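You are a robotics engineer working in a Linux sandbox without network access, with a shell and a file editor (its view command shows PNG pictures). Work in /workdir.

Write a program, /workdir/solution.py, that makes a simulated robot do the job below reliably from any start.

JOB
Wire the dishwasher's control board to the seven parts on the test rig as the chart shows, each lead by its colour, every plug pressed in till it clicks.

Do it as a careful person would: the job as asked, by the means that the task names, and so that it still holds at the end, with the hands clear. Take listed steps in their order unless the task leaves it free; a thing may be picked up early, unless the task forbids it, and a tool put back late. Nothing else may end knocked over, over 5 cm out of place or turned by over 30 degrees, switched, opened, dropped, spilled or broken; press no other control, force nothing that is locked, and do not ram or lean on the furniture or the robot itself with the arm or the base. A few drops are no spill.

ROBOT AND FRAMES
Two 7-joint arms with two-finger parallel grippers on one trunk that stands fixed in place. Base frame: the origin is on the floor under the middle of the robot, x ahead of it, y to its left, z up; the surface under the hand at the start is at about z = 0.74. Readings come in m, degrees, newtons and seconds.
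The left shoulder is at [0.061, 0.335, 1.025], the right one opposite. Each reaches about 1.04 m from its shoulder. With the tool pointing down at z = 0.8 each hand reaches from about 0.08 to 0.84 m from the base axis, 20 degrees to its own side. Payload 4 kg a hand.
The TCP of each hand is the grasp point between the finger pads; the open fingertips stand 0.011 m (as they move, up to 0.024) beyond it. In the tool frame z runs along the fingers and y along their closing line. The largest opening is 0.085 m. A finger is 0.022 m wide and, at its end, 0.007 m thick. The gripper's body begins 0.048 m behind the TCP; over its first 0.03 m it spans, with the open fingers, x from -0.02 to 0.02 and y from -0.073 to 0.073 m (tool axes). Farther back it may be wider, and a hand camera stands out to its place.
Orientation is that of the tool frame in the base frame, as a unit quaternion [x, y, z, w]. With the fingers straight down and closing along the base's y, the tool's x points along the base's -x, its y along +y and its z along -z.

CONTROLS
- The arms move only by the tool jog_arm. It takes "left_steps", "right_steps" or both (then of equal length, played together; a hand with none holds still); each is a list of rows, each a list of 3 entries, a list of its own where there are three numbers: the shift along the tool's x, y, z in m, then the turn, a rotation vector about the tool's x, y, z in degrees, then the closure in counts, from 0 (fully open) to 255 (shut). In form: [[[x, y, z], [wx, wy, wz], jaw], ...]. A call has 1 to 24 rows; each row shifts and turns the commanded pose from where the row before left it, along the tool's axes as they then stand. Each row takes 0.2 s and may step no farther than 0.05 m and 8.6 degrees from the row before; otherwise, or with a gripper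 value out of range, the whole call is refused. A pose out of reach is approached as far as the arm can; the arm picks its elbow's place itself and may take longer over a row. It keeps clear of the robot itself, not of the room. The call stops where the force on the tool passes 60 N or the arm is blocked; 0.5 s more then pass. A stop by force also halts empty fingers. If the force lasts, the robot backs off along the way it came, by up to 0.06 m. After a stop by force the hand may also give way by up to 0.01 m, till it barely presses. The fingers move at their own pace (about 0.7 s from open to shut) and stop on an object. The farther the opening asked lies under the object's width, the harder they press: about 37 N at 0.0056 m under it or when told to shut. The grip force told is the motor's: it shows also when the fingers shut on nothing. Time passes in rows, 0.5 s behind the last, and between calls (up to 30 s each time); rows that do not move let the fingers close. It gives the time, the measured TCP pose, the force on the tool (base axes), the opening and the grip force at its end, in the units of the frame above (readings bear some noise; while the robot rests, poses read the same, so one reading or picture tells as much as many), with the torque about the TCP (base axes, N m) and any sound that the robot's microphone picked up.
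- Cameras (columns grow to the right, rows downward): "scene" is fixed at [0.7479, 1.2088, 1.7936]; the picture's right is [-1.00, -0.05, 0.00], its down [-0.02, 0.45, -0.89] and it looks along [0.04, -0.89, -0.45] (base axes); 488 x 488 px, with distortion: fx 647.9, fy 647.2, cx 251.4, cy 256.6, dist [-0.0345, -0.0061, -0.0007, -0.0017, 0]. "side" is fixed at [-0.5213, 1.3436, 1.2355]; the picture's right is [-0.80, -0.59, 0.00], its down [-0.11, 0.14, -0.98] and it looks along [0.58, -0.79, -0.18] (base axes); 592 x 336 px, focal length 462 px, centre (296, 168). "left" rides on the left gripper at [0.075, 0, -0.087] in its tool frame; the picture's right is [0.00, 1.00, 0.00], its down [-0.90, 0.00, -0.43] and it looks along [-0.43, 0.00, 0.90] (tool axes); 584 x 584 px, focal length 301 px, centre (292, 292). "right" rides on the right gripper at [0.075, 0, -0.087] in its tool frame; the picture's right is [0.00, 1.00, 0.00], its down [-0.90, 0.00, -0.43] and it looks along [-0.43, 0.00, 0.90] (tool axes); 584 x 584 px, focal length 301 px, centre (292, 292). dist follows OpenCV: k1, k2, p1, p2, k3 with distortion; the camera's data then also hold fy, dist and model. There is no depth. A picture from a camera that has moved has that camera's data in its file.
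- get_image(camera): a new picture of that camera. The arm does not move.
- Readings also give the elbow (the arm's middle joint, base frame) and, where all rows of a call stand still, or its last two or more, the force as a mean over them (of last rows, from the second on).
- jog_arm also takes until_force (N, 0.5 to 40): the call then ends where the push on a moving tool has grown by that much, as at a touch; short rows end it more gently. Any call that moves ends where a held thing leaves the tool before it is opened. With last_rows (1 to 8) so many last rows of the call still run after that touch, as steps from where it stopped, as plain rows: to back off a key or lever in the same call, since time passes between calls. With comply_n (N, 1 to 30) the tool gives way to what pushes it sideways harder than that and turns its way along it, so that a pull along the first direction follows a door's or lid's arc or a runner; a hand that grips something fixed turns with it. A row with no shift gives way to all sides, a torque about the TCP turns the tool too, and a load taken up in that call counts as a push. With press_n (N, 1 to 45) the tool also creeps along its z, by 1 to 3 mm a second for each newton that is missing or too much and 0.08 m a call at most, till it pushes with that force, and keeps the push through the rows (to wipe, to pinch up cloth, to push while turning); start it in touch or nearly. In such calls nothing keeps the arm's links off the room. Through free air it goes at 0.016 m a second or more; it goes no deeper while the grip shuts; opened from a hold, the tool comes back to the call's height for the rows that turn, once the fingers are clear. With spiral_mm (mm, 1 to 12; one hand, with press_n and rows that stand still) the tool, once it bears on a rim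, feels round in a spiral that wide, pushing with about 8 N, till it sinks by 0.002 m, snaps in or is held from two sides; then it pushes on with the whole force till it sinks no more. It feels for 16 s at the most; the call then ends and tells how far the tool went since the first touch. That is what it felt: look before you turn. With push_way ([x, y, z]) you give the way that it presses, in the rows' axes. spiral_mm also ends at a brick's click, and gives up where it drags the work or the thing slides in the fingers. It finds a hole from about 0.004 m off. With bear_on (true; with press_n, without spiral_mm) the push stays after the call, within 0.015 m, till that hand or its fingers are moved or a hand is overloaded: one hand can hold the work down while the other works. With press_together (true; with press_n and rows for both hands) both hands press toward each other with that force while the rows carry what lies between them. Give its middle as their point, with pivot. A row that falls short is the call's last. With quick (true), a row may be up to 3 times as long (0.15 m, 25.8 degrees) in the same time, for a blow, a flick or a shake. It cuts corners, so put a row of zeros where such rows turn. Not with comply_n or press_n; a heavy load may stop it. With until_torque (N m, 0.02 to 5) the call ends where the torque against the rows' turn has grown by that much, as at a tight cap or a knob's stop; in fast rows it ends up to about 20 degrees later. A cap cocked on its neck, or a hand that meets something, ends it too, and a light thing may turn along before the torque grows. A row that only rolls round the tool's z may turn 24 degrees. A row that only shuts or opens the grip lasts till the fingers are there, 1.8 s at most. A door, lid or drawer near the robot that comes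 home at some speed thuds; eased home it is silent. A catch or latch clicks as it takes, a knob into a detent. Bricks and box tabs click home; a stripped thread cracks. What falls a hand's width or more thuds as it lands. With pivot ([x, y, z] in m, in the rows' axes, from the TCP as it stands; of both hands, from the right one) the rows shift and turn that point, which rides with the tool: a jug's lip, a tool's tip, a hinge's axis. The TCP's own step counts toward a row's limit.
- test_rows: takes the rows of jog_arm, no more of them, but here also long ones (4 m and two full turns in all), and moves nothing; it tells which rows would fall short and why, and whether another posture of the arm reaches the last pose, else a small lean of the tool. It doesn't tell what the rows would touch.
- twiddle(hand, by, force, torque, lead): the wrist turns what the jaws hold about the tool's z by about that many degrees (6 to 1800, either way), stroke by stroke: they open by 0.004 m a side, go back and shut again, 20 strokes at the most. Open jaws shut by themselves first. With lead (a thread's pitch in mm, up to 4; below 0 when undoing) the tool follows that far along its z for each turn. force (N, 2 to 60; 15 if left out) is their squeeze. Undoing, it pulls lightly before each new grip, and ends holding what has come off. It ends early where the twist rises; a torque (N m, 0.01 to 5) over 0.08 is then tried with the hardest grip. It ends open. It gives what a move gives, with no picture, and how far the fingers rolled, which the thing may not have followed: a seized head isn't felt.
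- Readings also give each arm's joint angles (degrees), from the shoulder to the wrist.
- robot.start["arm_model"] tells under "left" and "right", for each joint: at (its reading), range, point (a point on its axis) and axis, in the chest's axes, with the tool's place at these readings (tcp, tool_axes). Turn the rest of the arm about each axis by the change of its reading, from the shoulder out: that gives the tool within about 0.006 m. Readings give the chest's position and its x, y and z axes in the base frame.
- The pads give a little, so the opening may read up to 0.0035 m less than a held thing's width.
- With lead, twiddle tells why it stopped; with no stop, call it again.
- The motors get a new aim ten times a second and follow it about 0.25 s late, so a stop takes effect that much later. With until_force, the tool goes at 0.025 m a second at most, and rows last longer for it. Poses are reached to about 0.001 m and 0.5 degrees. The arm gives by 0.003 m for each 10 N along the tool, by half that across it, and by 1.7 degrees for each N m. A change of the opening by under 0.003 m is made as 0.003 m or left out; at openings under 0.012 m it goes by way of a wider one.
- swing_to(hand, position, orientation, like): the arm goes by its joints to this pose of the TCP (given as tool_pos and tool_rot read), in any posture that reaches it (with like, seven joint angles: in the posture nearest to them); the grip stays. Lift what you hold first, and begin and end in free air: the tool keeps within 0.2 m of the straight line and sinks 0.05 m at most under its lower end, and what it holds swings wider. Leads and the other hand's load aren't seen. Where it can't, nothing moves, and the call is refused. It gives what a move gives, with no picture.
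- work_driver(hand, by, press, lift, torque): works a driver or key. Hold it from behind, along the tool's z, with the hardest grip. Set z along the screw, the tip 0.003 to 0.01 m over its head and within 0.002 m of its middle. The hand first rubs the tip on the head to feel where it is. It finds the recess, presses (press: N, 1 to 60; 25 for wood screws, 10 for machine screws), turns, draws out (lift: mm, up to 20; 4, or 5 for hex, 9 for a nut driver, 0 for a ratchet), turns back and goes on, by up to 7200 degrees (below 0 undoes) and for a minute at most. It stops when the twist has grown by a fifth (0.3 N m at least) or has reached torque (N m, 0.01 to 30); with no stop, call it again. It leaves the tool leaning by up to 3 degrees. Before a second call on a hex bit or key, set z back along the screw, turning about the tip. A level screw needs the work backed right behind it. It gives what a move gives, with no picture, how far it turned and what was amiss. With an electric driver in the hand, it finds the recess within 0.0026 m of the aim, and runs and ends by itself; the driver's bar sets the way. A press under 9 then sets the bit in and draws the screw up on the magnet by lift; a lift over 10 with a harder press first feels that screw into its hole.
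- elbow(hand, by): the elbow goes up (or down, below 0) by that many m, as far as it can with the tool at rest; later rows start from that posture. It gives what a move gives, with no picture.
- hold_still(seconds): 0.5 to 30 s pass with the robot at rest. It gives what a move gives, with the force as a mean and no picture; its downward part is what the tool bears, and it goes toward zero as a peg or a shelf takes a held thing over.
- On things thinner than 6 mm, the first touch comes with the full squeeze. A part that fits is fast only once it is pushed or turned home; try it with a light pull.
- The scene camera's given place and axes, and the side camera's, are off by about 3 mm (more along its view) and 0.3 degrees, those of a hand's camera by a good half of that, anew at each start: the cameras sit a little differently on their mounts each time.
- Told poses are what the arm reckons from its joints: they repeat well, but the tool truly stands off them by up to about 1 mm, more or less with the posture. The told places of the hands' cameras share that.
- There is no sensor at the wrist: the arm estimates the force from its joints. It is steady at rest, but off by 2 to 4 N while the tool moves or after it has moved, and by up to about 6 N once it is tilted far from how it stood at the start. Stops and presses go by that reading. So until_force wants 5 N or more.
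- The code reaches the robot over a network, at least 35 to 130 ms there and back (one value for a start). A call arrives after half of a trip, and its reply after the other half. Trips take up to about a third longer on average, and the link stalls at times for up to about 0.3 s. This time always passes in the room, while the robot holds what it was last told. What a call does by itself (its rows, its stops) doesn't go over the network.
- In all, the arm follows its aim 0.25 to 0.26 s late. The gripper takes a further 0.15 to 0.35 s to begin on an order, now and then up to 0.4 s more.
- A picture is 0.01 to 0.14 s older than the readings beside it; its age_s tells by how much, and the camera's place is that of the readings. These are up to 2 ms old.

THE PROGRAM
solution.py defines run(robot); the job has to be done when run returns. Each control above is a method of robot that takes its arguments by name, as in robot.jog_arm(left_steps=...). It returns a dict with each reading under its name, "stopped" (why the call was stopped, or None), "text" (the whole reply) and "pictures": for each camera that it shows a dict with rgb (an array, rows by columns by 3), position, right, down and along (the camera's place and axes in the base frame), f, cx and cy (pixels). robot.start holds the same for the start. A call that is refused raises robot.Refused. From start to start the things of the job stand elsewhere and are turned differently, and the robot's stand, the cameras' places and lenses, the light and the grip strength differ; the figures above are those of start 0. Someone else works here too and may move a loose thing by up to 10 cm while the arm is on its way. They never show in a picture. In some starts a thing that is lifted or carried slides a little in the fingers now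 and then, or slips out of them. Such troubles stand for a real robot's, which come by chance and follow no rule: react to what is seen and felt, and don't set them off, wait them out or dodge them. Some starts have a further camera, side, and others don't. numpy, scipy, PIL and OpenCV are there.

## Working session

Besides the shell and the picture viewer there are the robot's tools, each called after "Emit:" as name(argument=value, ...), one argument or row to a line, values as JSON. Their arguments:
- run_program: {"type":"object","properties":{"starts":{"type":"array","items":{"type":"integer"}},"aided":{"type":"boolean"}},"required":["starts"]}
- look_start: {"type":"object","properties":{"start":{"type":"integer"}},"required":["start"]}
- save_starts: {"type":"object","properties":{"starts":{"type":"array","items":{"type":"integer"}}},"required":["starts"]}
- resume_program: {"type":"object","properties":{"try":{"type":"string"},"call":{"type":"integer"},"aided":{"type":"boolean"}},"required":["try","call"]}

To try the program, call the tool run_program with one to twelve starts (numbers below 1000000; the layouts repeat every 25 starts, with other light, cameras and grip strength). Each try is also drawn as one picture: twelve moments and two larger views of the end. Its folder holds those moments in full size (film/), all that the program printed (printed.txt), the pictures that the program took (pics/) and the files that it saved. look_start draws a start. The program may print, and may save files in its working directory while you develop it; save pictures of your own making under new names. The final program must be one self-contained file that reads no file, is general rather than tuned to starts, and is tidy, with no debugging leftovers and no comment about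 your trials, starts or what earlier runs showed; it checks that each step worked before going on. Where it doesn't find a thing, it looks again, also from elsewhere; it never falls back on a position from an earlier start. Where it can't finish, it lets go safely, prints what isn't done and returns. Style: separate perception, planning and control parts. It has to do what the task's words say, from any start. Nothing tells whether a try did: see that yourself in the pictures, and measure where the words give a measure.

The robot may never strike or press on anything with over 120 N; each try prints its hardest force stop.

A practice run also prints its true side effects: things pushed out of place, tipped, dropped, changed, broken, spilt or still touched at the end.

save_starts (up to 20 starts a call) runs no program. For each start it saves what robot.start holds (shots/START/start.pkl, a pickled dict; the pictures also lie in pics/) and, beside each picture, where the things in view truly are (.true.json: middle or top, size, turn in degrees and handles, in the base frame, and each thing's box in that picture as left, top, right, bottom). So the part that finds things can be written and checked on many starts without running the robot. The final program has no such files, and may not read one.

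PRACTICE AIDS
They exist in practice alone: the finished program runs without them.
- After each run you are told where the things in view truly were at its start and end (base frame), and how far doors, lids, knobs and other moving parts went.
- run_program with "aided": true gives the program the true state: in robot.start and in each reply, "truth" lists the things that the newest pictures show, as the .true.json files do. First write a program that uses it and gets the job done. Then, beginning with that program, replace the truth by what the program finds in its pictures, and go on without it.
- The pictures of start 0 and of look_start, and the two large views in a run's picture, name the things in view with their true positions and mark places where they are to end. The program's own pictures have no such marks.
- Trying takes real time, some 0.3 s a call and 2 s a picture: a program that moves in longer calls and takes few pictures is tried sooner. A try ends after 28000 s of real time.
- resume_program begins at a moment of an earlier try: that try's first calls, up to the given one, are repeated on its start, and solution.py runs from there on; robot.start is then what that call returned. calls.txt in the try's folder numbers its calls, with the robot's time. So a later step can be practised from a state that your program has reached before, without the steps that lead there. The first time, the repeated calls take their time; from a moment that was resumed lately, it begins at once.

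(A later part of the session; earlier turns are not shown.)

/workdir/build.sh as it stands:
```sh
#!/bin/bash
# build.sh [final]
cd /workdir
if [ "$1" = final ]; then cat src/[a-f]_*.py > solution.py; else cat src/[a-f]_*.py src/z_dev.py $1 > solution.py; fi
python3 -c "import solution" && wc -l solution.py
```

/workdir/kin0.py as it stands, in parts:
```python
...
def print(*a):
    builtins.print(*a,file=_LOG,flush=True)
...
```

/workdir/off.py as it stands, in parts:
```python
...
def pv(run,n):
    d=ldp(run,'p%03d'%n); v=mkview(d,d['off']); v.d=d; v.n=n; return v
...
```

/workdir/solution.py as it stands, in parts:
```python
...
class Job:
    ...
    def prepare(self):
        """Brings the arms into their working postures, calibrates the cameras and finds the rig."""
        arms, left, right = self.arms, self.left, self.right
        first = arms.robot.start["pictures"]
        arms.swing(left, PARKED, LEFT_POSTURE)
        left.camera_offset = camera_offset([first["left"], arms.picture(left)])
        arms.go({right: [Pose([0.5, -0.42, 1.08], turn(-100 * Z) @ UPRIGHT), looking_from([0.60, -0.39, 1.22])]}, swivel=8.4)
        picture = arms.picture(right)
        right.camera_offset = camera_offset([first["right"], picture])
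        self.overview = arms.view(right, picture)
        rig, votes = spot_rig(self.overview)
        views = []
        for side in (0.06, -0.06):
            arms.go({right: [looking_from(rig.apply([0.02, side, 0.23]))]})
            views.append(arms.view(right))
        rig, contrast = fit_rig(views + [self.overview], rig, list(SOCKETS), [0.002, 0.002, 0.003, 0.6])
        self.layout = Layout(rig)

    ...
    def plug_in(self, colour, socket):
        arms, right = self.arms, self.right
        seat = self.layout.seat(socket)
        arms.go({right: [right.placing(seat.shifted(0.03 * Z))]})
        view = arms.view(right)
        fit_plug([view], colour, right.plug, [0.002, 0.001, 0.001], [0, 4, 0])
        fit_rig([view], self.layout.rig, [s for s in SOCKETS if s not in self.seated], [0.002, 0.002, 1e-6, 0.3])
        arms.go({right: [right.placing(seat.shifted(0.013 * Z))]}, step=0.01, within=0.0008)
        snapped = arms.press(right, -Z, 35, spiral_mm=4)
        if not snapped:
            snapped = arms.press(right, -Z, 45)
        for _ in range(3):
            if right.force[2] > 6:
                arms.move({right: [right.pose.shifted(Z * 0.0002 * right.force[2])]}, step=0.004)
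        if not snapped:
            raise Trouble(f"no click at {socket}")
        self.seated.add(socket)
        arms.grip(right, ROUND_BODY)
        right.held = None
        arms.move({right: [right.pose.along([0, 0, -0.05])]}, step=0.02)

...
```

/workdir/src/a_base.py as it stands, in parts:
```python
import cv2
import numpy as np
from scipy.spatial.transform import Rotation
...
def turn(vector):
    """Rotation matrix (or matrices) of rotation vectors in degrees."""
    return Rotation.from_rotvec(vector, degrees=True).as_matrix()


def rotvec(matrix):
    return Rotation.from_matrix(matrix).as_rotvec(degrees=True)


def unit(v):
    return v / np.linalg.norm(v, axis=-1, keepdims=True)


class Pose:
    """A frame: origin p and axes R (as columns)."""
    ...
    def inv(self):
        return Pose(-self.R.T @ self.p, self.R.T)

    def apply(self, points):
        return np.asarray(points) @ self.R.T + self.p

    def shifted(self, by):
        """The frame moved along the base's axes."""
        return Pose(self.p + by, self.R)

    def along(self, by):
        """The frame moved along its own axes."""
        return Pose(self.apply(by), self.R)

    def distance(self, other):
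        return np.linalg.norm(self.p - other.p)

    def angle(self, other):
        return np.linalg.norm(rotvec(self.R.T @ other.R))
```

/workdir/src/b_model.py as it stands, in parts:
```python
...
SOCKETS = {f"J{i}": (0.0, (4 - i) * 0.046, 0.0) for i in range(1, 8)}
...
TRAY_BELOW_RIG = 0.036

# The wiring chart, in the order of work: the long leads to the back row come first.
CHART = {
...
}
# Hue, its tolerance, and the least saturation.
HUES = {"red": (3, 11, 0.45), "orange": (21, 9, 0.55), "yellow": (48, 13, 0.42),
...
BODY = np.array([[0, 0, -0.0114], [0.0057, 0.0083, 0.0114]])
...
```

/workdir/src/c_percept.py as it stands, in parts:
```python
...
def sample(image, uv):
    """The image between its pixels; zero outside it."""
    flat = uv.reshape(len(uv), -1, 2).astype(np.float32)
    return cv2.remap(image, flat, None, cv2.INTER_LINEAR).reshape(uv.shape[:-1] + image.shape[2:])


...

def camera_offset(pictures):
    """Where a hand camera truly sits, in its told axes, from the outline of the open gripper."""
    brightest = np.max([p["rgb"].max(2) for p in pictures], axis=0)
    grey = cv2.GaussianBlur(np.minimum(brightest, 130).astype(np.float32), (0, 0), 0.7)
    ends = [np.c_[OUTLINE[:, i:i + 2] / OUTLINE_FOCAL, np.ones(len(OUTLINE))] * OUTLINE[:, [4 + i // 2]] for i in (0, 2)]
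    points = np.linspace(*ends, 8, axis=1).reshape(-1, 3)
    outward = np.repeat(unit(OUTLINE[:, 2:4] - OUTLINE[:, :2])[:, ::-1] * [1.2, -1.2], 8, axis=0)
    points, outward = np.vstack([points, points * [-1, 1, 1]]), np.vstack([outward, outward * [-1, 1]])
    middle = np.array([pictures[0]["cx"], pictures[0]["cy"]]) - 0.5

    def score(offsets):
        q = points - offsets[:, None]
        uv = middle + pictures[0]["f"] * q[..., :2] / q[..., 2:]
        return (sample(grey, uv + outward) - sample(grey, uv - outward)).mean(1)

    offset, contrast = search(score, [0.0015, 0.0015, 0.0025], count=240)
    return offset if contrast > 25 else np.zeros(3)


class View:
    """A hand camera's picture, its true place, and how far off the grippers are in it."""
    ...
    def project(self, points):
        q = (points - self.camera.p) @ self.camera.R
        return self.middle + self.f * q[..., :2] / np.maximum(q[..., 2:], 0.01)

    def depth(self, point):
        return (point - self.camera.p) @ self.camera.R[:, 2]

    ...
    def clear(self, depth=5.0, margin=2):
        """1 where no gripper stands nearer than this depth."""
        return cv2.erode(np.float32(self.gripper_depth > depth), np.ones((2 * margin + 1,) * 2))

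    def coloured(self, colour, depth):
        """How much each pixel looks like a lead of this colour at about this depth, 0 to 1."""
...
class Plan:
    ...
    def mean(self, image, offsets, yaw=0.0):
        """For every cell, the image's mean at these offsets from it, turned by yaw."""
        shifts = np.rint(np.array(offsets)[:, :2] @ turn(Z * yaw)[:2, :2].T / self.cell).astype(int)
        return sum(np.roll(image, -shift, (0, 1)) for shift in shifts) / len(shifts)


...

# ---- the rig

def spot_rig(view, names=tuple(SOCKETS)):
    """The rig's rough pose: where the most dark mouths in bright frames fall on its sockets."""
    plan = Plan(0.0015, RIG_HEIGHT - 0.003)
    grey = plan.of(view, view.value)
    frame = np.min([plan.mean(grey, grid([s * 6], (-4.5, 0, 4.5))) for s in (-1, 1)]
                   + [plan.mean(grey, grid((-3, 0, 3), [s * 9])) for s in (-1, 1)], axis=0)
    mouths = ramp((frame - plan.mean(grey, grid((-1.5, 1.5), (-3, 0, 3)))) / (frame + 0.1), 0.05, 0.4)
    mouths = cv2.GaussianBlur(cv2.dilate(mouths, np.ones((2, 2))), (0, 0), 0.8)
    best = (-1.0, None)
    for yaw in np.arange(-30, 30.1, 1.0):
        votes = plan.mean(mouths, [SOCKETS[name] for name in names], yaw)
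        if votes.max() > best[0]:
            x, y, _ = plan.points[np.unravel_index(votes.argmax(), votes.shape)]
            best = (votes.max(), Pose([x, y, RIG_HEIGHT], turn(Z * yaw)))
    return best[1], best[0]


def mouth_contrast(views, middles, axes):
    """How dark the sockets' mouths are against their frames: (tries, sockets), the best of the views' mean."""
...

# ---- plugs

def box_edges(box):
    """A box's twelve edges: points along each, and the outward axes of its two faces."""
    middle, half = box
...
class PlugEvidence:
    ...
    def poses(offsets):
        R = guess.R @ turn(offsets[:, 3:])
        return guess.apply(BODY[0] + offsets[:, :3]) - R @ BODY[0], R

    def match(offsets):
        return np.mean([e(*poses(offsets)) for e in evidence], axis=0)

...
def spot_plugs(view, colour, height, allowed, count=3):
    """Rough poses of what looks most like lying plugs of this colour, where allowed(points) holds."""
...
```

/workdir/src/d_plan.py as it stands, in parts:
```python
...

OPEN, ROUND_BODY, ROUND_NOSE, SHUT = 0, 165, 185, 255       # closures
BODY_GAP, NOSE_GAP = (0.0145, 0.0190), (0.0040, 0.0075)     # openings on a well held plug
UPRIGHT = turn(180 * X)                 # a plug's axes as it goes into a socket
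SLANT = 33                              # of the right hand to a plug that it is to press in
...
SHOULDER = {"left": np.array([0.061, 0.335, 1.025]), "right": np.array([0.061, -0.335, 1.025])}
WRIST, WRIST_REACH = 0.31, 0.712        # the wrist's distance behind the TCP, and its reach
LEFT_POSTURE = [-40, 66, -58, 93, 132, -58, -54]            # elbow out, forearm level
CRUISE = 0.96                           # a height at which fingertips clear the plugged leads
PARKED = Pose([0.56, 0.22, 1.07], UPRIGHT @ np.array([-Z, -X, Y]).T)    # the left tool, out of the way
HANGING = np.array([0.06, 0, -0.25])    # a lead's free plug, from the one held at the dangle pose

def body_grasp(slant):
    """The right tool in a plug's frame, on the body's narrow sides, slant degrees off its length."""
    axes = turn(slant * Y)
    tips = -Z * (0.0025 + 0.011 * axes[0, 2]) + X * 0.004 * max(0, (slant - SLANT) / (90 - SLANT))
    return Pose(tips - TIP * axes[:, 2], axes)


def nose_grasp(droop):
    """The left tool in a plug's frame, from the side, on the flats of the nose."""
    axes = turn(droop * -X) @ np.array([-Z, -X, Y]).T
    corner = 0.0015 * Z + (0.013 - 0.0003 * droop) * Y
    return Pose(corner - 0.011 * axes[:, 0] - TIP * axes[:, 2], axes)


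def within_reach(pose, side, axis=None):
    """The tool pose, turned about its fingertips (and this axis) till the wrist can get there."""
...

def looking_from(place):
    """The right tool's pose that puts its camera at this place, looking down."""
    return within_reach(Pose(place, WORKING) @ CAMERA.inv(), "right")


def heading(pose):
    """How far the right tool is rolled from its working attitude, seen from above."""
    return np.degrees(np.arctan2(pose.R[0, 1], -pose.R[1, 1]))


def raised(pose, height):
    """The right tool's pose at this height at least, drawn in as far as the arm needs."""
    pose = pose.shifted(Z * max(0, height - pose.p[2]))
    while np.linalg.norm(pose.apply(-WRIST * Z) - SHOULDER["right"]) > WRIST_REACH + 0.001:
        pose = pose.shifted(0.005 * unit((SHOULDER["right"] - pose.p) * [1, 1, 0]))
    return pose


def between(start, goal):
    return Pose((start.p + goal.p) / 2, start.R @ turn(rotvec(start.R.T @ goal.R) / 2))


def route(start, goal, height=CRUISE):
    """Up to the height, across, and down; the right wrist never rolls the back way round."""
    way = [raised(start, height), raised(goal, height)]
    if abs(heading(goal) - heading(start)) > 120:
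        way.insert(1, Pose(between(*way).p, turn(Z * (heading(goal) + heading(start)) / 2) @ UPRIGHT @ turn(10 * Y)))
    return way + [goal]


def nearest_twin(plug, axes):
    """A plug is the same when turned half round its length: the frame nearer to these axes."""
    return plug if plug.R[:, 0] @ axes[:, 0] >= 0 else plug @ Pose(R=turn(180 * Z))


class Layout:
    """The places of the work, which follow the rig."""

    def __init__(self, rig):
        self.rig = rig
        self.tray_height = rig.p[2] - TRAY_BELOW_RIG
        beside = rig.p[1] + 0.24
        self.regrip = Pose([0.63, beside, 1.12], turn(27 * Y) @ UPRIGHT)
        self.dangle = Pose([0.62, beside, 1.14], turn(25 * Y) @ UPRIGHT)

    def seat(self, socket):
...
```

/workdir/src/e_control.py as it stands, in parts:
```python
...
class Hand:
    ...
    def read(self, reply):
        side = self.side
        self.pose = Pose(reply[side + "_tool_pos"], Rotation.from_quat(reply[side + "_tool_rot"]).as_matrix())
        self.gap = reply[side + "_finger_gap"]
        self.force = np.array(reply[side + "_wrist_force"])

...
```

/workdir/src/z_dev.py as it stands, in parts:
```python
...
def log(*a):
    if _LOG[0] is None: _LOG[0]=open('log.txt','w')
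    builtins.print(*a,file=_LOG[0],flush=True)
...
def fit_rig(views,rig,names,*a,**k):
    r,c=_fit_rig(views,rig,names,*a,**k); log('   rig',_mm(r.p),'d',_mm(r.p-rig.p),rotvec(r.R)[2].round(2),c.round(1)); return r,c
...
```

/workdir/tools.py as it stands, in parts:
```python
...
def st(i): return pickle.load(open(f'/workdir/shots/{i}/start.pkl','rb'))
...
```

```bash
cd /workdir
python3 - <<'E'
from off import *
import glob,re
print([(j['at'],j['range']) for j in st(0)['arm_model']['right']['joints']] if 'joints' in st(0)['arm_model']['right'] else st(0)['arm_model']['right'])
for s in (0,7,9,1,2):
    run=f'012_start{s}'; L=open(f'runs/{run}/log.txt').read().split('\n')
    r=[l for l in L if l.startswith('   rig')][0]; nums=[float(x) for x in re.findall(r'-?\d+\.?\d*',r)]
    rig=Pose(np.array(nums[:3])/1e3,turn(Z*nums[6])); seated={}
    for i,l in enumerate(L):
        if l.startswith('== plug_in'):
            m=re.match(r'== plug_in (\w+) (.*) t ',l); seated[m[2]]=m[1]
        if l.startswith('== pick') and seated:
            n=int(L[i-1].split()[1]); v=pv(run,n); free=[k for k in SOCKETS if k not in seated]
            new,c=fit_rig([v],rig,free,[0.003,0.003,1e-6,0.6 if len(free)>3 else 1e-6])
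            names=list(seated); mc=mouth_contrast([(v,np.dstack([v.value,v.clear()]))],new.apply([SOCKETS[k] for k in names])[None],new.R[None])[0]
            sh=[]
            for k in names:
                P=new@Pose(SOCKETS[k],UPRIGHT); uv=v.project(P.apply([[0,y,z] for z in(-.010,-.015,-.02) for y in (-.004,.004)]))[None]
                sh.append((sample(v.coloured(seated[k],.27),uv)*sample(v.clear(),uv)).mean())
            print(s,n,((new.p-rig.p)*1e3).round(1)[:2],round(rotvec(rig.R.T@new.R)[2],1),'c',c.min().round(1),np.median(c).round(1),' '.join('%s:%.1f/%.1f'%(k[:2]+k[-1]*(k[0]!='J'),a,b) for k,a,b in zip(names,sh,mc)))
E
```

```text
{'at': [-5.13, 29.97, 36.53, 76.25, -17.53, 79.41, -138.98], 'range': [[-175.0, 175.0], [-126.0, 126.0], [-175.0, 175.0], [2.0, 145.0], [-175.0, 175.0], [-117.0, 117.0], [-175.0, 175.0]], 'point': [[0.06, -0.33, -0.1284], [0.0595, -0.3354, 0.0], [0.1636, -0.3511, 0.1822], [0.272, -0.3557, 0.3626], [0.43, -0.4857, 0.3224], [0.5085, -0.5541, 0.3029], [0.5085, -0.5541, 0.1354]], 'axis': [[0.0, 0.0, 1.0], [0.0894, 0.996, 0.0], [-0.4976, 0.0447, -0.8663], [0.5854, 0.7542, -0.2974], [-0.74, 0.6469, 0.184], [0.658, 0.7531, -0.0013], [0.001, 0.0008, 1.0]], 'slides': [False, False, False, False, False, False, False], 'tcp': [0.5083, -0.5542, -0.0066], 'tool_axes': [[-1.0, 0.0023, 0.001], [0.0023, 1.0, -0.0008], [-0.001, -0.0008, -1.0]]}
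0 14 [0.3 0. ] 0.0 c 0.0 0.6 doh:0.9/0.1 J2:0.0/0.0
0 24 [-4.4 -5.8] 1.4 c 0.0 0.6 doh:0.9/0.0 J2:0.0/0.0 flr:1.0/-0.0 J5:0.0/0.0
0 34 [-4.6 -5.9] 1.4 c 0.0 0.5 doh:1.0/0.0 J2:0.0/0.0 flr:1.0/-0.0 J5:0.0/0.0 dir:1.0/0.1 J7:1.0/-0.1
0 44 [-4.  -5.3] 1.6 c 0.0 0.6 doh:1.0/0.0 J2:0.0/0.0 flr:1.0/-0.0 J5:0.0/0.0 dir:1.0/0.1 J7:0.9/-0.1 wae:1.0/-0.1 J6:0.0/0.0
7 14 [-0.   0.1] 0.0 c 0.0 0.7 doh:1.0/0.1 J2:0.0/-0.0
9 14 [ 0.2 -0. ] -0.0 c 0.0 0.7 doh:0.9/0.1 J2:0.0/0.0
9 24 [-0.5 -1.3] 0.5 c 0.0 0.7 doh:0.9/0.1 J2:0.0/0.0 flr:1.0/0.0 J5:0.0/0.0
9 34 [-1.  -0.9] 0.5 c 0.0 0.6 doh:0.9/0.0 J2:0.0/0.0 flr:1.0/0.0 J5:0.0/0.0 dir:1.0/-0.0 J7:1.0/0.1
9 44 [-1.  -1.9] 0.5 c 0.0 0.7 doh:0.9/0.0 J2:0.0/0.0 flr:1.0/-0.0 J5:0.0/0.0 dir:1.0/-0.0 J7:0.9/-0.1 wae:0.9/-0.1 J6:0.0/0.0
9 54 [-1.2 -2. ] 0.5 c 0.0 0.7 doh:0.9/0.0 J2:0.0/0.0 flr:1.0/0.0 J5:0.0/0.0 dir:1.0/-0.0 J7:0.8/-0.3 wae:0.9/-0.1 J6:0.0/0.0 drp:1.0/-0.0 J1:1.0/0.0
9 64 [-1.2 -1.9] -0.0 c 0.7 0.7 doh:0.7/-0.0 J2:0.0/0.0 flr:1.0/-0.0 J5:0.0/0.0 dir:1.0/-0.0 J7:0.9/-0.2 wae:0.9/-0.1 J6:0.0/0.0 drp:1.0/0.0 J1:1.0/0.1 her:1.0/-0.0 J3:0.0/0.0
1 14 [0.  0.3] 0.0 c 0.0 0.6 drp:1.0/0.0 J1:0.9/0.1
1 24 [-0.   0.7] 0.0 c 0.0 0.6 drp:1.0/0.0 J1:0.9/0.1 her:1.0/0.0 J3:0.0/0.0
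1 34 [0.2 0.6] -0.0 c 0.0 0.6 drp:1.0/0.0 J1:0.9/0.1 her:1.0/0.0 J3:0.0/0.0 drn:1.0/0.3 J4:0.9/0.2
1 44 [-0.1 -0.1] 0.0 c 0.0 0.6 drp:1.0/0.0 J1:0.9/0.2 her:1.0/0.1 J3:0.0/0.0 drn:1.0/0.3 J4:0.8/0.1 doh:1.0/0.1 J2:0.0/0.0
1 54 [0.2 1. ] 0.1 c 0.0 0.6 drp:1.0/0.0 J1:0.9/0.2 her:1.0/0.0 J3:0.0/0.0 drn:1.0/0.3 J4:0.8/0.2 doh:0.9/0.1 J2:0.0/0.0 flr:1.0/-0.0 J5:0.0/0.0
1 64 [ 0.  -0.1] 0.0 c 0.0 0.2 drp:1.0/0.0 J1:0.9/0.2 her:1.0/0.1 J3:0.0/0.0 drn:1.0/0.3 J4:0.7/0.1 doh:0.9/0.1 J2:0.0/0.0 flr:1.0/-0.0 J5:0.0/0.0 dir:1.0/0.0 J7:1.0/0.0
2 14 [-0.3 -0.2] -0.1 c 0.0 0.6 doh:0.9/0.2 J2:0.0/0.0
2 24 [0.  0.8] 0.1 c 0.0 0.6 doh:1.0/0.1 J2:0.0/0.0 flr:0.1/-0.0 J5:0.0/0.0
2 34 [0.8 2. ] 0.2 c 0.0 0.6 doh:1.0/0.1 J2:0.0/0.0 flr:0.2/-0.0 J5:0.0/0.0 dir:1.0/0.1 J7:0.8/0.1
2 44 [0.3 1.2] 0.2 c 0.0 0.6 doh:1.0/0.1 J2:0.0/0.0 flr:0.1/-0.1 J5:0.0/0.0 dir:1.0/0.1 J7:0.4/-0.3 wae:1.0/-0.2 J6:0.0/0.0
2 54 [ 1.5 -0.1] 0.1 c 0.0 0.7 doh:1.0/0.1 J2:0.0/-0.0 flr:0.1/-0.0 J5:0.0/0.0 dir:1.0/0.1 J7:0.5/-0.3 wae:1.0/-0.2 J6:0.0/0.0 drp:1.0/0.0 J1:1.0/0.2
2 64 [ 0.5 -0.2] 0.0 c 0.6 0.7 doh:0.9/0.0 J2:0.0/0.0 flr:1.0/-0.0 J5:0.0/0.0 dir:1.0/0.1 J7:0.6/-0.3 wae:1.0/-0.1 J6:0.0/0.0 drp:1.0/0.0 J1:0.9/0.2 her:1.0/0.0 J3:0.0/0.0
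```

```bash
cd /workdir && mkdir -p old && cp -r src old/src012 && python3 - <<'E'
p='src/b_model.py'; s=open(p).read()
a=s.index('# The wiring chart'); b=s.index('# Hue, its')
s=s[:a]+'''# The wiring chart, in the order of work. The slack of the leads to the front row stands up in
# loops that lean to the right, so those go in from right to left; the long leads follow.
CHART = {
    "purple": ("dispenser", "J7"), "orange": ("water valve", "J6"), "green": ("flow meter", "J5"),
    "yellow": ("door latch", "J2"), "blue": ("drain pump", "J1"), "red": ("heater", "J3"), "black": ("dry fan", "J4"),
}
'''+s[b:]
open(p,'w').write(s)

p='src/c_percept.py'; s=open(p).read()
s=s.replace('''def spot_rig(view, names=tuple(SOCKETS)):
    """The rig's rough pose: where the most dark mouths in bright frames fall on its sockets."""''','''def spot_rig(view, names):
    """The rig's rough pose: where the most dark mouths in bright frames fall on these sockets."""''')
s=s.replace("    return best[1], best[0]\n","    return best[1]\n")
s=s.replace('''

# ---- plugs
''','''

def follow_rig(view, rig, free):
    """The rig's pose now, from its free sockets; the former pose if they do not tell."""
    def refined(guess):
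        return fit_rig([view], guess, free, [0.003, 0.003, 1e-6, 0.6 if len(free) > 3 else 1e-6])

    pose, contrast = refined(rig)
    if np.median(contrast) < OPEN_MOUTH and len(free) > 1:
        pose, contrast = refined(Pose([*spot_rig(view, free).p[:2], rig.p[2]], spot_rig(view, free).R))
    return pose if np.median(contrast) >= OPEN_MOUTH else rig


# ---- plugs
''')
s=s.replace('''        pose, contrast = refined(Pose([*spot_rig(view, free).p[:2], rig.p[2]], spot_rig(view, free).R))
''','''        rough = spot_rig(view, free)
        pose, contrast = refined(rough.shifted(Z * (rig.p[2] - rough.p[2])))
''')
s=s.replace('''# ---- the rig
''','''# ---- the rig

OPEN_MOUTH = 0.38                       # the least contrast of a socket with nothing in it

''')
s+='''

def lying_plugs(view, colour, height, allowed):
    """The plugs of this colour that lie at this height where allowed(points) holds."""
    black = colour == "black"
    fits = [fit_plug([view], colour, guess, [0, 0.002, 0.002], [8, 0, 0])
            for guess in spot_plugs(view, colour, height, allowed, 6 if black else 3)]
    least = max([0.72 if black else 0.48] + [0.75 * match for _, match in fits])
    return [plug for plug, match in fits if match >= least]


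def hanging_plug(view, colour, guess, shift):
    """The plug that hangs by its cord near the guess, however it is turned, and the match."""
    fits = [fit_plug([view], colour, Pose(guess.p, turn(yaw * Z) @ guess.R), shift, [2, 2, 12]) for yaw in (0, -45, 45, 90)]
    return max(fits, key=lambda fit: fit[1])


def shows_plug(view, colour, plug):
    """Whether the view shows this colour where a plug with this frame has its body."""
    uv = view.project(plug.apply([[0, y, z] for y in (-0.004, 0.004) for z in (-0.01, -0.015, -0.02)]))[None]
    return (sample(view.coloured(colour, view.depth(plug.p)), uv) * sample(view.clear(), uv)).mean() > 0.5
'''
open(p,'w').write(s)

p='src/d_plan.py'; s=open(p).read()
a=s.index('def heading(pose)')
s=s[:a]+'''def heading(pose):
    """How far the right tool is rolled from its working attitude, the way round that its wrist can go."""
    outward = pose.p - SHOULDER["right"]
    middle = np.degrees(np.arctan2(outward[1], outward[0]))
    return middle + (np.degrees(np.arctan2(pose.R[0, 1], -pose.R[1, 1])) - middle + 180) % 360 - 180


def yaw_of(plug):
    """How far an upright plug is turned, within a quarter turn: it is the same from both sides."""
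    return (np.degrees(np.arctan2(plug.R[1, 0], plug.R[0, 0])) + 90) % 180 - 90


def raised(pose, height):
    """The right tool's pose at this height at least, drawn in as far as the arm needs."""
    pose = pose.shifted(Z * max(0, height - pose.p[2]))
    while np.linalg.norm(pose.apply(-WRIST * Z) - SHOULDER["right"]) > WRIST_REACH + 0.001:
        pose = pose.shifted(0.005 * unit((SHOULDER["right"] - pose.p) * [1, 1, 0]))
    return pose


def halfway(start, goal):
    """The right tool between two poses."""
    z = unit(start.R[:, 2] + goal.R[:, 2])
    x = unit(np.cross(turn(Z * (heading(start) + heading(goal)) / 2) @ -Y, z))
    return Pose((start.p + goal.p) / 2, np.array([x, np.cross(z, x), z]).T)


def route(start, goal):
    """The right tool's way up, across and down."""
    way = [raised(start, CRUISE), raised(goal, CRUISE)]
    if abs(heading(goal) - heading(start)) > 120:
        way.insert(1, halfway(*way))
    return way + [goal]


def straight_rows(start, goal, count, jaw):
    """The rows of jog_arm that lead from one pose to another."""
    shift, twist = (goal.p - start.p) / count, rotvec(start.R.T @ goal.R) / count
    return [[((start.R @ turn(twist * i)).T @ shift).tolist(), twist.tolist(), jaw] for i in range(count)]


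class Layout:
    """The places of the work, which follow the rig."""

    def __init__(self, rig):
        self.rig = rig
        self.lying_height = rig.p[2] - TRAY_BELOW_RIG + BODY[1, 0]
        beside = rig.p[1] + 0.24
        self.regrip = Pose([0.61, beside, 1.10], turn(27 * Y) @ UPRIGHT)
        self.dangle = Pose([0.61, beside, 1.125], UPRIGHT)

    def seat(self, socket):
        """A plug's frame when it is home in this socket."""
        return self.rig @ Pose(SOCKETS[socket], UPRIGHT)

    def over_rig(self, side=0.0):
        """The right tool's pose for a look at all the sockets."""
        return looking_from(self.rig.apply([-0.03, side, 0.27]))

    def lookouts(self, first):
        """The right tool's poses for a search of the table, beginning near this place."""
        middle = self.rig.p[1]
        sides = [middle + offset for offset in (0.3, -0.33, 0.43, -0.46, 0)]
        ys = [np.clip(first[1], sides[3], sides[2])] + sorted(sides, key=lambda y: abs(y - first[1]))
        return [looking_from([x, y, 1.03]) for x, y in zip((0.57, 0.66) * 3, ys)]

    def off_rig(self, points):
        """Whether these points lie on the table, clear of the rig and of the chart behind it."""
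        local = self.rig.inv().apply(points)
        return (np.abs(local[..., 1]) > np.where(local[..., 0] < 0.23, 0.2, 0.25)) & (points[..., 0] > 0.53)
'''
s=s.replace("PARKED = Pose([0.56, 0.22, 1.07]","PARKED = Pose([0.56, 0.25, 1.07]")
s=s.replace("HANGING = np.array([0.06, 0, -0.25])    # a lead's free plug, from the one held at the dangle pose","HANGING = np.array([0.047, 0, -0.244])  # a lead's free plug, from its upright one")
open(p,'w').write(s)
E
cat > src/e_control.py <<'E'


# ======================================================================================
# Control
# ======================================================================================

class Trouble(Exception):
    """A step did not work."""


class Hand:
    """One arm's latest readings and the plug that it holds: the right by the body, the left by the nose."""

    def __init__(self, side, ajar, gaps):
        self.side, self.ajar, self.gaps = side, ajar, gaps
        self.jaw = OPEN
        self.held = None                    # the plug's frame in the tool frame
        self.camera_offset = np.zeros(3)

    def read(self, reply):
        side = self.side
        self.pose = Pose(reply[side + "_tool_pos"], Rotation.from_quat(reply[side + "_tool_rot"]).as_matrix())
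        self.gap = reply[side + "_finger_gap"]
        if not self.gaps[0] < self.gap < self.gaps[1]:
            self.held = None

    @property
    def plug(self):
        if not self.held:
            raise Trouble(f"the {self.side} hand has lost the plug")
        return self.pose @ self.held

    def placing(self, plug):
        """The tool pose that puts the held plug at this frame."""
        return plug @ self.plug.inv() @ self.pose


class Arms:
    """The robot's calls, in terms of poses in the base frame."""

    def __init__(self, robot):
        self.robot = robot
        self.left, self.right = self.hands = Hand("left", ROUND_NOSE, NOSE_GAP), Hand("right", ROUND_BODY, BODY_GAP)
        self.clicks = 0
        self.note(robot.start)

    def note(self, reply):
        for hand in self.hands:
            hand.read(reply)
        sounds = [line for line in reply["text"].splitlines() if line.startswith("heard")]
        self.clicks += any("snap" in line or "click" in line for line in sounds)
        return reply

    def call(self, control, **arguments):
        try:
            return self.note(getattr(self.robot, control)(**arguments))
        except self.robot.Refused as refusal:
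            raise Trouble(f"{control} was refused: {refusal}") from refusal

    def move(self, goals, step=0.04, swivel=7.5, **options):
        """Takes each hand straight to its pose, in step with the other, as far as the arms reach."""
        def rows_left():
            return 1 + int(max(max(h.pose.distance(g) / step, h.pose.angle(g) / swivel) for h, g in goals.items()))

        for _ in range(0, rows_left(), 24):
            steps = {h.side + "_steps": straight_rows(h.pose, g, rows_left(), h.jaw)[:24] for h, g in goals.items()}
            stopped = self.call("jog_arm", **steps, **options)["stopped"]
            if stopped:
                raise Trouble(stopped)

    def go(self, ways, within=0.006, **options):
        """Takes each hand through its list of poses, makes up for what is missing, and checks the arrival."""
        def amiss(allowed):
            return {h: way[-1] for h, way in ways.items()
                    if h.pose.distance(way[-1]) > allowed or h.pose.angle(way[-1]) > 1 + 300 * allowed}

        for goals in zip(*ways.values()):
            self.move(dict(zip(ways, goals)), **options)
        for allowed in (within, 1.5 * within):
            if amiss(allowed):
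                self.move(amiss(allowed), **options)
        if amiss(within + 0.003):
            raise Trouble("a pose is out of reach")

    def swing(self, hand, pose, like):
        self.call("swing_to", hand=hand.side, position=pose.p.tolist(), like=like,
                  orientation=Rotation.from_matrix(pose.R).as_quat().tolist())

    def stay(self, hand, rows=1, **options):
        self.call("jog_arm", **{hand.side + "_steps": [[[0, 0, 0], [0, 0, 0], hand.jaw]] * rows}, **options)

    def grip(self, hand, jaw):
        hand.jaw = jaw
        self.stay(hand)

    def clasp(self, hand, held):
        """Shuts the hand on a plug that will then lie at this frame in it."""
        hand.held = held
        self.grip(hand, SHUT)
        if not hand.held:
            raise Trouble(f"the {hand.side} hand missed the plug")

    def let_go(self, hand, back):
        """Opens the hand and draws it back along its fingers, which hooks no lead."""
        if hand.jaw == SHUT:
            self.grip(hand, hand.ajar)
        self.move({hand: hand.pose.along(-back * Z)}, step=0.025)

    def press(self, hand, force, **options):
        """Pushes straight down with this force."""
        self.stay(hand, 6, press_n=force, push_way=(hand.pose.R.T @ -Z).tolist(), **options)

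    def picture(self, hand):
        return self.call("get_image", camera=hand.side)["pictures"][hand.side]

    def view(self, hand, picture=None):
        return View(picture or self.picture(hand), hand.camera_offset, [(h.pose, h.gap) for h in self.hands])
E
cat > src/f_task.py <<'E'


# ======================================================================================
# The job
# ======================================================================================

class Job:
    """Wires lead after lead.

    A lead's plugs lie flat but go in nose down. So the right hand picks one up, lends it to the
    left to take it anew from behind, and lets the lead dangle for the left to catch the other.
    It presses the first into its part, takes the second over and presses that into the board.
    """

    ATTEMPTS = 7                            # for each lead

    def __init__(self, robot):
        self.arms = Arms(robot)
        self.left, self.right = self.arms.hands
        self.seated = set()                 # the sockets whose plugs have clicked in
        self.last_handled = {}              # colour: about where its lead was last
        self.missed = []                    # the places of plugs that could not be gripped

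    # ---- looking

    def prepare(self):
        """Brings the arms into their working postures, calibrates the cameras and finds the rig."""
        arms, left, right = self.arms, self.left, self.right
        first = arms.robot.start["pictures"]
        arms.swing(left, PARKED, LEFT_POSTURE)
        left.camera_offset = camera_offset([first["left"], arms.picture(left)])
        arms.go({right: [Pose([0.5, -0.42, 1.08], turn(-100 * Z) @ UPRIGHT), looking_from([0.60, -0.39, 1.22])]}, swivel=8.4)
        picture = arms.picture(right)
        right.camera_offset = camera_offset([first["right"], picture])
        self.overview = arms.view(right, picture)
        self.layout = Layout(self.find_rig())

    def find_rig(self):
        arms, right, names = self.arms, self.right, list(SOCKETS)
        wide = self.overview
        for elsewhere in ([0.56, -0.28, 1.12], [0.64, -0.5, 1.12], [0.52, -0.4, 1.1]):
            rig, views = spot_rig(wide, names), [wide]
            for side in (0.06, -0.06):
                arms.go({right: [looking_from(rig.apply([0.02, side, 0.23]))]})
                views.append(arms.view(right))
            rig, contrast = fit_rig(views, rig, names, [0.002, 0.002, 0.003, 0.6])
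            if np.median(contrast) >= OPEN_MOUTH:
                return rig
            arms.go({right: [looking_from(elsewhere)]})
            wide = arms.view(right)
        raise Trouble("the rig was not found")

    def look(self, pose):
        self.arms.go({self.right: route(self.right.pose, pose)})
        return self.arms.view(self.right)

    def best_plug(self, view, colour):
        """The plug to pick in this view: one that was missed the least, then the nearest."""
        plugs = lying_plugs(view, colour, self.layout.lying_height, self.layout.off_rig)
        return min(plugs, default=None, key=lambda p: (sum(np.linalg.norm(p.p - m) < 0.015 for m in self.missed), p.p[0]))

    def find_plug(self, colour):
        if colour not in self.last_handled and (plug := self.best_plug(self.overview, colour)):
            return plug
        for pose in self.layout.lookouts(self.last_handled.get(colour, self.right.pose.p)):
            if plug := self.best_plug(self.look(pose), colour):
                return plug
        raise Trouble(f"no {colour} plug was found")

    def inspect(self):
        """Looks where the rig stands now and whether the plugs are still in; feels for those not seen."""
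        view = self.look(self.layout.over_rig())
        free = [socket for socket in SOCKETS if socket not in self.seated]
        if free:
            self.layout = Layout(follow_rig(view, self.layout.rig, free))
        unseen = [(colour, socket) for colour in CHART for socket in CHART[colour] if socket in self.seated]
        for side in (None, 0.07, -0.07):
            if unseen:
                view = view if side is None else self.look(self.layout.over_rig(side))
                unseen = [(c, socket) for c, socket in unseen if not shows_plug(view, c, self.layout.seat(socket))]
        for _, socket in unseen:
            self.grasp_seated(socket)
            self.arms.let_go(self.right, 0.11)

    # ---- getting a lead in hand

    def pick(self, colour):
        """The right hand takes a lying plug from above."""
        arms, right = self.arms, self.right
        plug = self.find_plug(colour)
        right.jaw = ROUND_BODY
        for _ in range(3):
            aim, self.last_handled[colour] = plug, plug.p
            self.missed.append(aim.p)
            view = self.look(top_grasp(aim).along(-0.06 * Z))
            self.missed.pop()
            plug = self.best_plug(view, colour)
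            if not plug:
                self.missed.append(aim.p)
                raise Trouble(f"the {colour} plug is not where it was seen")
            if plug.distance(aim) < 0.012 and plug.angle(aim) < 20:
                break
        grasp = top_grasp(plug)
        self.missed.append(plug.p)
        arms.go({right: [grasp.along(-0.025 * Z)]}, step=0.02, within=0.002)
        arms.go({right: [grasp]}, step=0.005, within=0.0015, until_force=12)
        held = right.pose.inv() @ plug
        arms.clasp(right, Pose(held.p * [1, 0, 1], turn(Y * np.degrees(np.arctan2(held.R[0, 2], held.R[2, 2])))))
        self.missed.pop()
        arms.move({right: right.pose.shifted(0.03 * Z)}, step=0.015)

    def regrip(self, colour):
        """The left hand holds the plug by its nose while the right goes round to take it from behind."""
        arms, left, right, station = self.arms, self.left, self.right, self.layout.regrip
        goal = right.placing(station)
        lifted = raised(Pose(right.pose.p, halfway(right.pose, goal).R), 1.11)
        arms.go({right: [raised(right.pose, 0.9), lifted, goal]}, within=0.003)
        self.last_handled[colour] = station.p
        left.jaw = ROUND_NOSE
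        arms.go({left: [(station @ nose_grasp(20)).along(-back * Z) for back in (0.14, 0.04)]})
        plug = self.see_held(right, colour, [0.003, 0.001, 0.003], [0, 6, 0])
        pinch = plug @ nose_grasp(20)
        arms.go({left: [pinch.along(-0.02 * Z), pinch]}, step=0.012, within=0.001)
        arms.clasp(left, nose_grasp(20).inv())
        arms.grip(right, ROUND_BODY)
        arms.go({right: [plug @ body_grasp(slant) for slant in (70, 50, SLANT)]}, within=0.001)
        self.hand_over()

    def see_held(self, hand, colour, shift, twist):
        """Where the plug in this hand truly is, by both cameras."""
        views = [self.arms.view(h) for h in self.arms.hands]
        return fit_plug(views, colour, hand.plug, shift, twist)[0]

    def hand_over(self):
        self.arms.clasp(self.right, body_grasp(SLANT).inv())
        self.arms.let_go(self.left, 0.06)

    def catch(self, colour):
        """The right hand lets the lead dangle, and the left takes its free plug by the nose."""
        arms, left, right, station = self.arms, self.left, self.right, self.layout.dangle
        goal = right.placing(station)
        if right.pose.p[2] < 1.05:
            arms.move({right: raised(right.pose, goal.p[2])}, until_force=14)
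        self.last_handled[colour] = station.p
        plug = Pose(station.p + HANGING, UPRIGHT)
        left.jaw = ROUND_HANGING
        arms.go({left: [(plug @ nose_grasp(0)).along(-back * Z) for back in (0.13, 0.07)], right: [goal, goal]})
        plug, _ = fit_plug([arms.view(left)], colour, plug, [0.012, 0.012, 0.008], [2, 2, 15])
        for _ in range(4):
            arms.go({left: [hanging_grasp(Pose(plug.p, UPRIGHT)).along(-0.03 * Z)]}, step=0.02)
            before = plug
            plug, match = hanging_plug(arms.view(left), colour, Pose(plug.p, UPRIGHT), [0.004, 0.005, 0.003])
            if match < 0.6:
                raise Trouble(f"the free {colour} plug was not seen")
            if abs(yaw_of(plug)) > 30 and abs(heading(right.pose)) < 20:
                swivel = Pose(plug.p, turn(-Z * np.clip(yaw_of(plug), -45, 45))) @ Pose(-plug.p)
                arms.move({right: swivel @ right.pose}, swivel=4)
            elif plug.distance(before) < 0.008:
                break
        pinch = hanging_grasp(plug)
        arms.go({left: [pinch.along(-0.025 * Z), pinch]}, step=0.012, within=0.001)
        arms.clasp(left, nose_grasp(0).inv())

    def take(self, colour):
        """The right hand takes the plug that the left holds."""
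        arms, left, right = self.arms, self.left, self.right
        ready = (left.plug @ body_grasp(SLANT)).along(-0.05 * Z)
        arms.go({right: [ready.shifted(Y * (right.pose.p[1] - ready.p[1])), ready]})
        grasp = self.see_held(left, colour, [0.001, 0.003, 0.002], [7, 0, 0]) @ body_grasp(SLANT)
        arms.go({right: [grasp.along(-0.025 * Z), grasp]}, step=0.015, within=0.001)
        self.hand_over()

    def grasp_seated(self, socket):
        """The right hand takes hold of the plug in this socket; if there is none, the socket is free."""
        arms, right = self.arms, self.right
        grasp = self.layout.seat(socket) @ body_grasp(SLANT)
        right.jaw = ROUND_BODY
        arms.go({right: route(right.pose, grasp.shifted(0.035 * Z))})
        arms.go({right: [grasp]}, step=0.005, within=0.0015, until_force=12)
        right.held = body_grasp(SLANT).inv()
        arms.grip(right, SHUT)
        if right.gap < BODY_GAP[0]:
            self.seated.discard(socket)

    def unplug(self, socket):
        """Pulls a lead's plug out again, so as to catch the other one, which has got away."""
        self.grasp_seated(socket)
        start = self.right.plug
        self.seated.discard(socket)
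        self.arms.go({self.right: [self.right.placing(start.shifted(0.04 * Z))]}, step=0.005)

    # ---- plugging in

    def carry(self, socket):
        """Brings the right hand's plug over its socket; the left follows with the other plug, or parks."""
        arms, left, right = self.arms, self.left, self.right
        seat = self.layout.seat(socket)
        above = right.placing(seat.shifted(0.1 * Z))
        if left.held:
            hover = within_reach(left.placing(Pose(seat.p + [-0.09, 0.105, 0.15], UPRIGHT)), "left", Z)
            arms.go({left: [left.pose.shifted(0.1 * Z), hover.shifted(0.05 * Z), hover],
                     right: [right.pose.shifted([0, -0.09, -0.04]), above.shifted(0.06 * Z), above]})
        else:
            arms.go({left: [left.pose.along(-0.08 * Z).shifted(0.05 * Z), PARKED], right: [right.pose, above]})

    def plug_in(self, colour, socket):
        """Sets the plug into the socket's mouth, feeling for it if need be, and presses till it clicks."""
        arms, right = self.arms, self.right
        seat = self.layout.seat(socket)

        def height():
            return right.plug.p[2] - seat.p[2]

        for spiral in (4, 7):
            arms.go({right: [right.placing(seat.shifted(0.03 * Z))]}, step=0.025)
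            fit_plug([arms.view(right)], colour, right.plug, [0.002, 0.001, 0.001], [0, 4, 0])
            arms.go({right: [right.placing(seat.shifted(0.013 * Z))]}, step=0.01, within=0.001)
            clicks = arms.clicks
            arms.press(right, 10)
            if arms.clicks == clicks and (height() > IN_MOUTH or spiral > 4):
                arms.press(right, 35, spiral_mm=spiral)
            if arms.clicks == clicks and height() < ON_RIM:
                arms.press(right, 45)
                arms.press(right, 2)
            if arms.clicks > clicks:
                self.seated.add(socket)
                break
        arms.let_go(right, 0.11)
        if socket not in self.seated:
            raise Trouble(f"no click at {socket}")

    # ---- the whole

    def unwired(self, colour):
        return [socket for socket in CHART[colour] if socket not in self.seated]

    def wire(self, colour):
        """Carries on with this lead from whatever the hands hold."""
        left, right = self.left, self.right
        while sockets := self.unwired(colour):
            if not right.held:
                if left.held:
                    self.take(colour)
                elif len(sockets) == 1:
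                    self.unplug(*set(CHART[colour]) - set(sockets))
                else:
                    self.pick(colour)
            elif right.held.R[2, 2] < 0.6:
                self.regrip(colour)
            elif len(sockets) == 2 and not left.held:
                self.catch(colour)
            else:
                self.carry(sockets[0])
                self.plug_in(colour, sockets[0])

    def recover(self):
        """After a trouble: clears the empty hands away and, with both empty, looks the rig over."""
        arms, left, right = self.arms, self.left, self.right
        if not right.held:
            arms.let_go(right, 0.11 if right.pose.p[2] < 0.86 else 0.04)
        if not left.held and left.pose.distance(PARKED) > 0.02:
            arms.let_go(left, 0.06)
            arms.go({left: [left.pose.along(-0.08 * Z).shifted(0.05 * Z), PARKED]})
        if not left.held and not right.held:
            self.inspect()

    def put_down(self):
        """Lowers what the hands hold and lets go of it."""
        for hand, height in ((self.right, 0.83), (self.left, 0.88)):
            if hand.held:
                with suppress(Trouble):
                    self.arms.move({hand: hand.pose.shifted(Z * min(0, height - hand.pose.p[2]))}, until_force=10)
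                with suppress(Trouble):
                    self.arms.let_go(hand, 0.11)

    def wire_all(self):
        attempts = dict.fromkeys(CHART, self.ATTEMPTS)
        troubled = False
        while waiting := [colour for colour in CHART if self.unwired(colour) and attempts[colour]]:
            colour = waiting[0]
            attempts[colour] -= 1
            try:
                if troubled:
                    self.recover()
                self.wire(colour)
                self.inspect()
                troubled = False
            except Trouble as trouble:
                print(f"{colour} lead: {trouble}")
                troubled = True
            if not attempts[colour]:
                self.put_down()
        if troubled:
            self.recover()


def run(robot):
    job = Job(robot)
    try:
        job.prepare()
        job.wire_all()
    except Trouble as trouble:
        print(f"Stopped: {trouble}")
        job.put_down()
    for colour in CHART:
        if job.unwired(colour):
            print(f"Not done: the {colour} lead is not plugged into {' and '.join(job.unwired(colour))}.")
E
python3 - <<'E'
p='/workdir/src/a_base.py'; s=open(p).read()
s=s.replace("import cv2\n","from contextlib import suppress\n\nimport cv2\n",1); open(p,'w').write(s)
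p='/workdir/src/d_plan.py'; s=open(p).read()
s=s.replace("OPEN, ROUND_BODY, ROUND_NOSE, SHUT = 0, 165, 185, 255       # closures","OPEN, ROUND_HANGING, ROUND_BODY, ROUND_NOSE, SHUT = 0, 150, 165, 185, 255   # closures")
s=s.replace("UPRIGHT = turn(180 * X) ","IN_MOUTH, ON_RIM = 0.007, 0.0085        # a plug's height over its seat, at most and at least\nUPRIGHT = turn(180 * X) ")
s=s.replace('''def looking_from(place):''','''def top_grasp(plug):
    """The right tool on a lying plug; where it has to lean, its lower finger stays off the tray."""
    grasp = within_reach(plug @ body_grasp(90), "right")
    return grasp.shifted(Z * abs(grasp.R[2, 1]) * 0.012)


def hanging_grasp(plug):
    """The left tool on a hanging plug's nose; shutting the fingers turns the plug the rest of the way."""
    yaw = yaw_of(plug)
    return Pose(plug.p, turn(Z * np.clip(yaw - np.clip(yaw, -20, 20), -10, 25)) @ UPRIGHT) @ nose_grasp(0)


def looking_from(place):''')
open(p,'w').write(s)
E
cat > src/z_dev.py <<'E'


# ---- development logging (not part of the final program)
import pickle, builtins, traceback, time as _time
np.set_printoptions(precision=3, suppress=True, linewidth=250)
_LOG=[None]; _S={'n':0,'step':'','colour':'','truth':None,'rep':None,'calls':0,'t0':0}
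def log(*a):
    if _LOG[0] is None: _LOG[0]=open('log.txt','w')
    builtins.print(*a,file=_LOG[0],flush=True)
def print(*a): log('PRINT',*a)
def snd(rep): return ' | '.join([l for l in rep['text'].split('\n') if l and l!='taken' and not l.startswith(('left_','right_','chest','time_s','head','left joints','right joints'))])[:300]
def _mm(v): return (np.asarray(v)*1e3).round(1)
_call=Arms.call
def _c(s,control,**k):
    _S['calls']+=1; _S['arms']=s
    r=_S['rep']=_call(s,control,**k)
    if control=='get_image':
        _S['n']+=1; _S['truth']=r.get('truth')
        d={k:v for k,v in r.items() if k.startswith(('left_','right_','time'))}
        d.update(truth=r.get('truth'),off={h.side:h.camera_offset for h in s.hands},held={h.side:None if h.held is None else (h.held.p,h.held.R) for h in s.hands},step=_S['step'],colour=_S['colour'])
        d['pictures']={k:dict(v,rgb=cv2.imencode('.png',v['rgb'])[1]) for k,v in r['pictures'].items()}
        pickle.dump(d,open('p%03d.pkl'%_S['n'],'wb')); tx=''
        T=[t for t in _S['truth'] or [] if t['name']==_S['colour']+' harness plug']
        for h in s.hands:
            if h.held and T:
                e=min((np.array(t['centre'])-h.plug.apply([0,0,-.0072]) for t in T),key=np.linalg.norm)
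                if np.linalg.norm(e)<.03: tx+=' inhand %s %s'%(h.side[0],_mm(h.plug.R.T@e))
        log('   pic',_S['n'],k['camera'][0],tx,snd(r) if 'heard' in r['text'] else '')
    else:
        for h in s.hands:
            if h.side+'_steps' in k or k.get('hand')==h.side:
                opts={x:k[x] for x in k if x in('press_n','spiral_mm','until_force')}
                log('   mv',h.side[0],h.jaw,opts or '',_mm(h.pose.p),'q',np.array(r[h.side+'_joint angles']).astype(int),'f',np.array(r[h.side+'_wrist_force']).round(),'gap',h.gap,'plug %s'%_mm(h.plug.p) if h.held and 'press_n' in k else '','t',r['time_s'],'c',_S['calls'],snd(r))
    return r
Arms.call=_c
_view=Arms.view
def _v(s,*a,**k):
    v=_view(s,*a,**k); v.n=_S['n']; return v
Arms.view=_v
_fit_plug=fit_plug; _FITS=[]
def fit_plug(views,colour,guess,*a,**k):
    P,m=_fit_plug(views,colour,guess,*a,**k)
    T=[t for t in _S['truth'] or [] if t['name']==colour+' harness plug']; tx=''
    if T:
        t=min(T,key=lambda t:np.linalg.norm(P.apply([0,0,-.0072])-t['centre'])); tx='vs truth %s tilt %s yaw %s'%(_mm(P.apply([0,0,-.0072])-t['centre']),t.get('tilt'),t.get('yaw'))
    D=guess.inv()@P
    if m>0.4 or _S['step']!='pick': log('   fit',[v.n for v in views],'%.2f'%m,_mm(P.p),'d',_mm(D.p),rotvec(D.R).round(0),'yaw %d'%yaw_of(P) if _S['step']=='catch' else '',tx)
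    _FITS.append(dict(step=_S['step'],colour=colour,views=[v.n for v in views],guess=(guess.p,guess.R),fit=(P.p,P.R),m=m,args=(a,k))); pickle.dump(_FITS,open('fits.pkl','wb'))
    return P,m
_fit_rig=fit_rig
def fit_rig(views,rig,names,*a,**k):
    r,c=_fit_rig(views,rig,names,*a,**k); log('   rig',_mm(r.p),'d',_mm(r.p-rig.p),rotvec(r.R)[2].round(2),c.round(1)); return r,c
def _step(name):
    f=getattr(Job,name)
    def g(self,*a,**k):
        _S['step']=name
        if a and isinstance(a[0],str) and a[0] in CHART: _S['colour']=a[0]
        log('==',name,*[x for x in a if isinstance(x,str)],'| t',_S['rep'] and _S['rep']['time_s'],'call',_S['calls'],'wall',int(_time.time()-_S['t0']))
        if hasattr(self,'layout'): pickle.dump(dict(seated=self.seated,rig=(self.layout.rig.p,self.layout.rig.R),last=self.last_handled,hands={h.side:(h.jaw,h.camera_offset,h.held and (h.held.p,h.held.R)) for h in self.arms.hands}),open('s%04d.pkl'%_S['calls'],'wb'))
        try: return f(self,*a,**k)
        except Trouble as e: log('!! TROUBLE',name,e); raise
    setattr(Job,name,g)
for _n in 'prepare pick regrip catch carry plug_in take unplug grasp_seated inspect recover put_down'.split():
    if hasattr(Job,_n): _step(_n)
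_run=run
def run(robot):
    _S['t0']=_time.time()
    try: _run(robot)
    except Exception: log(traceback.format_exc()); builtins.print(traceback.format_exc()[-200:])
    log('END wall',int(_time.time()-_S['t0']))
E
./build.sh
```

```text
1048 solution.py
```

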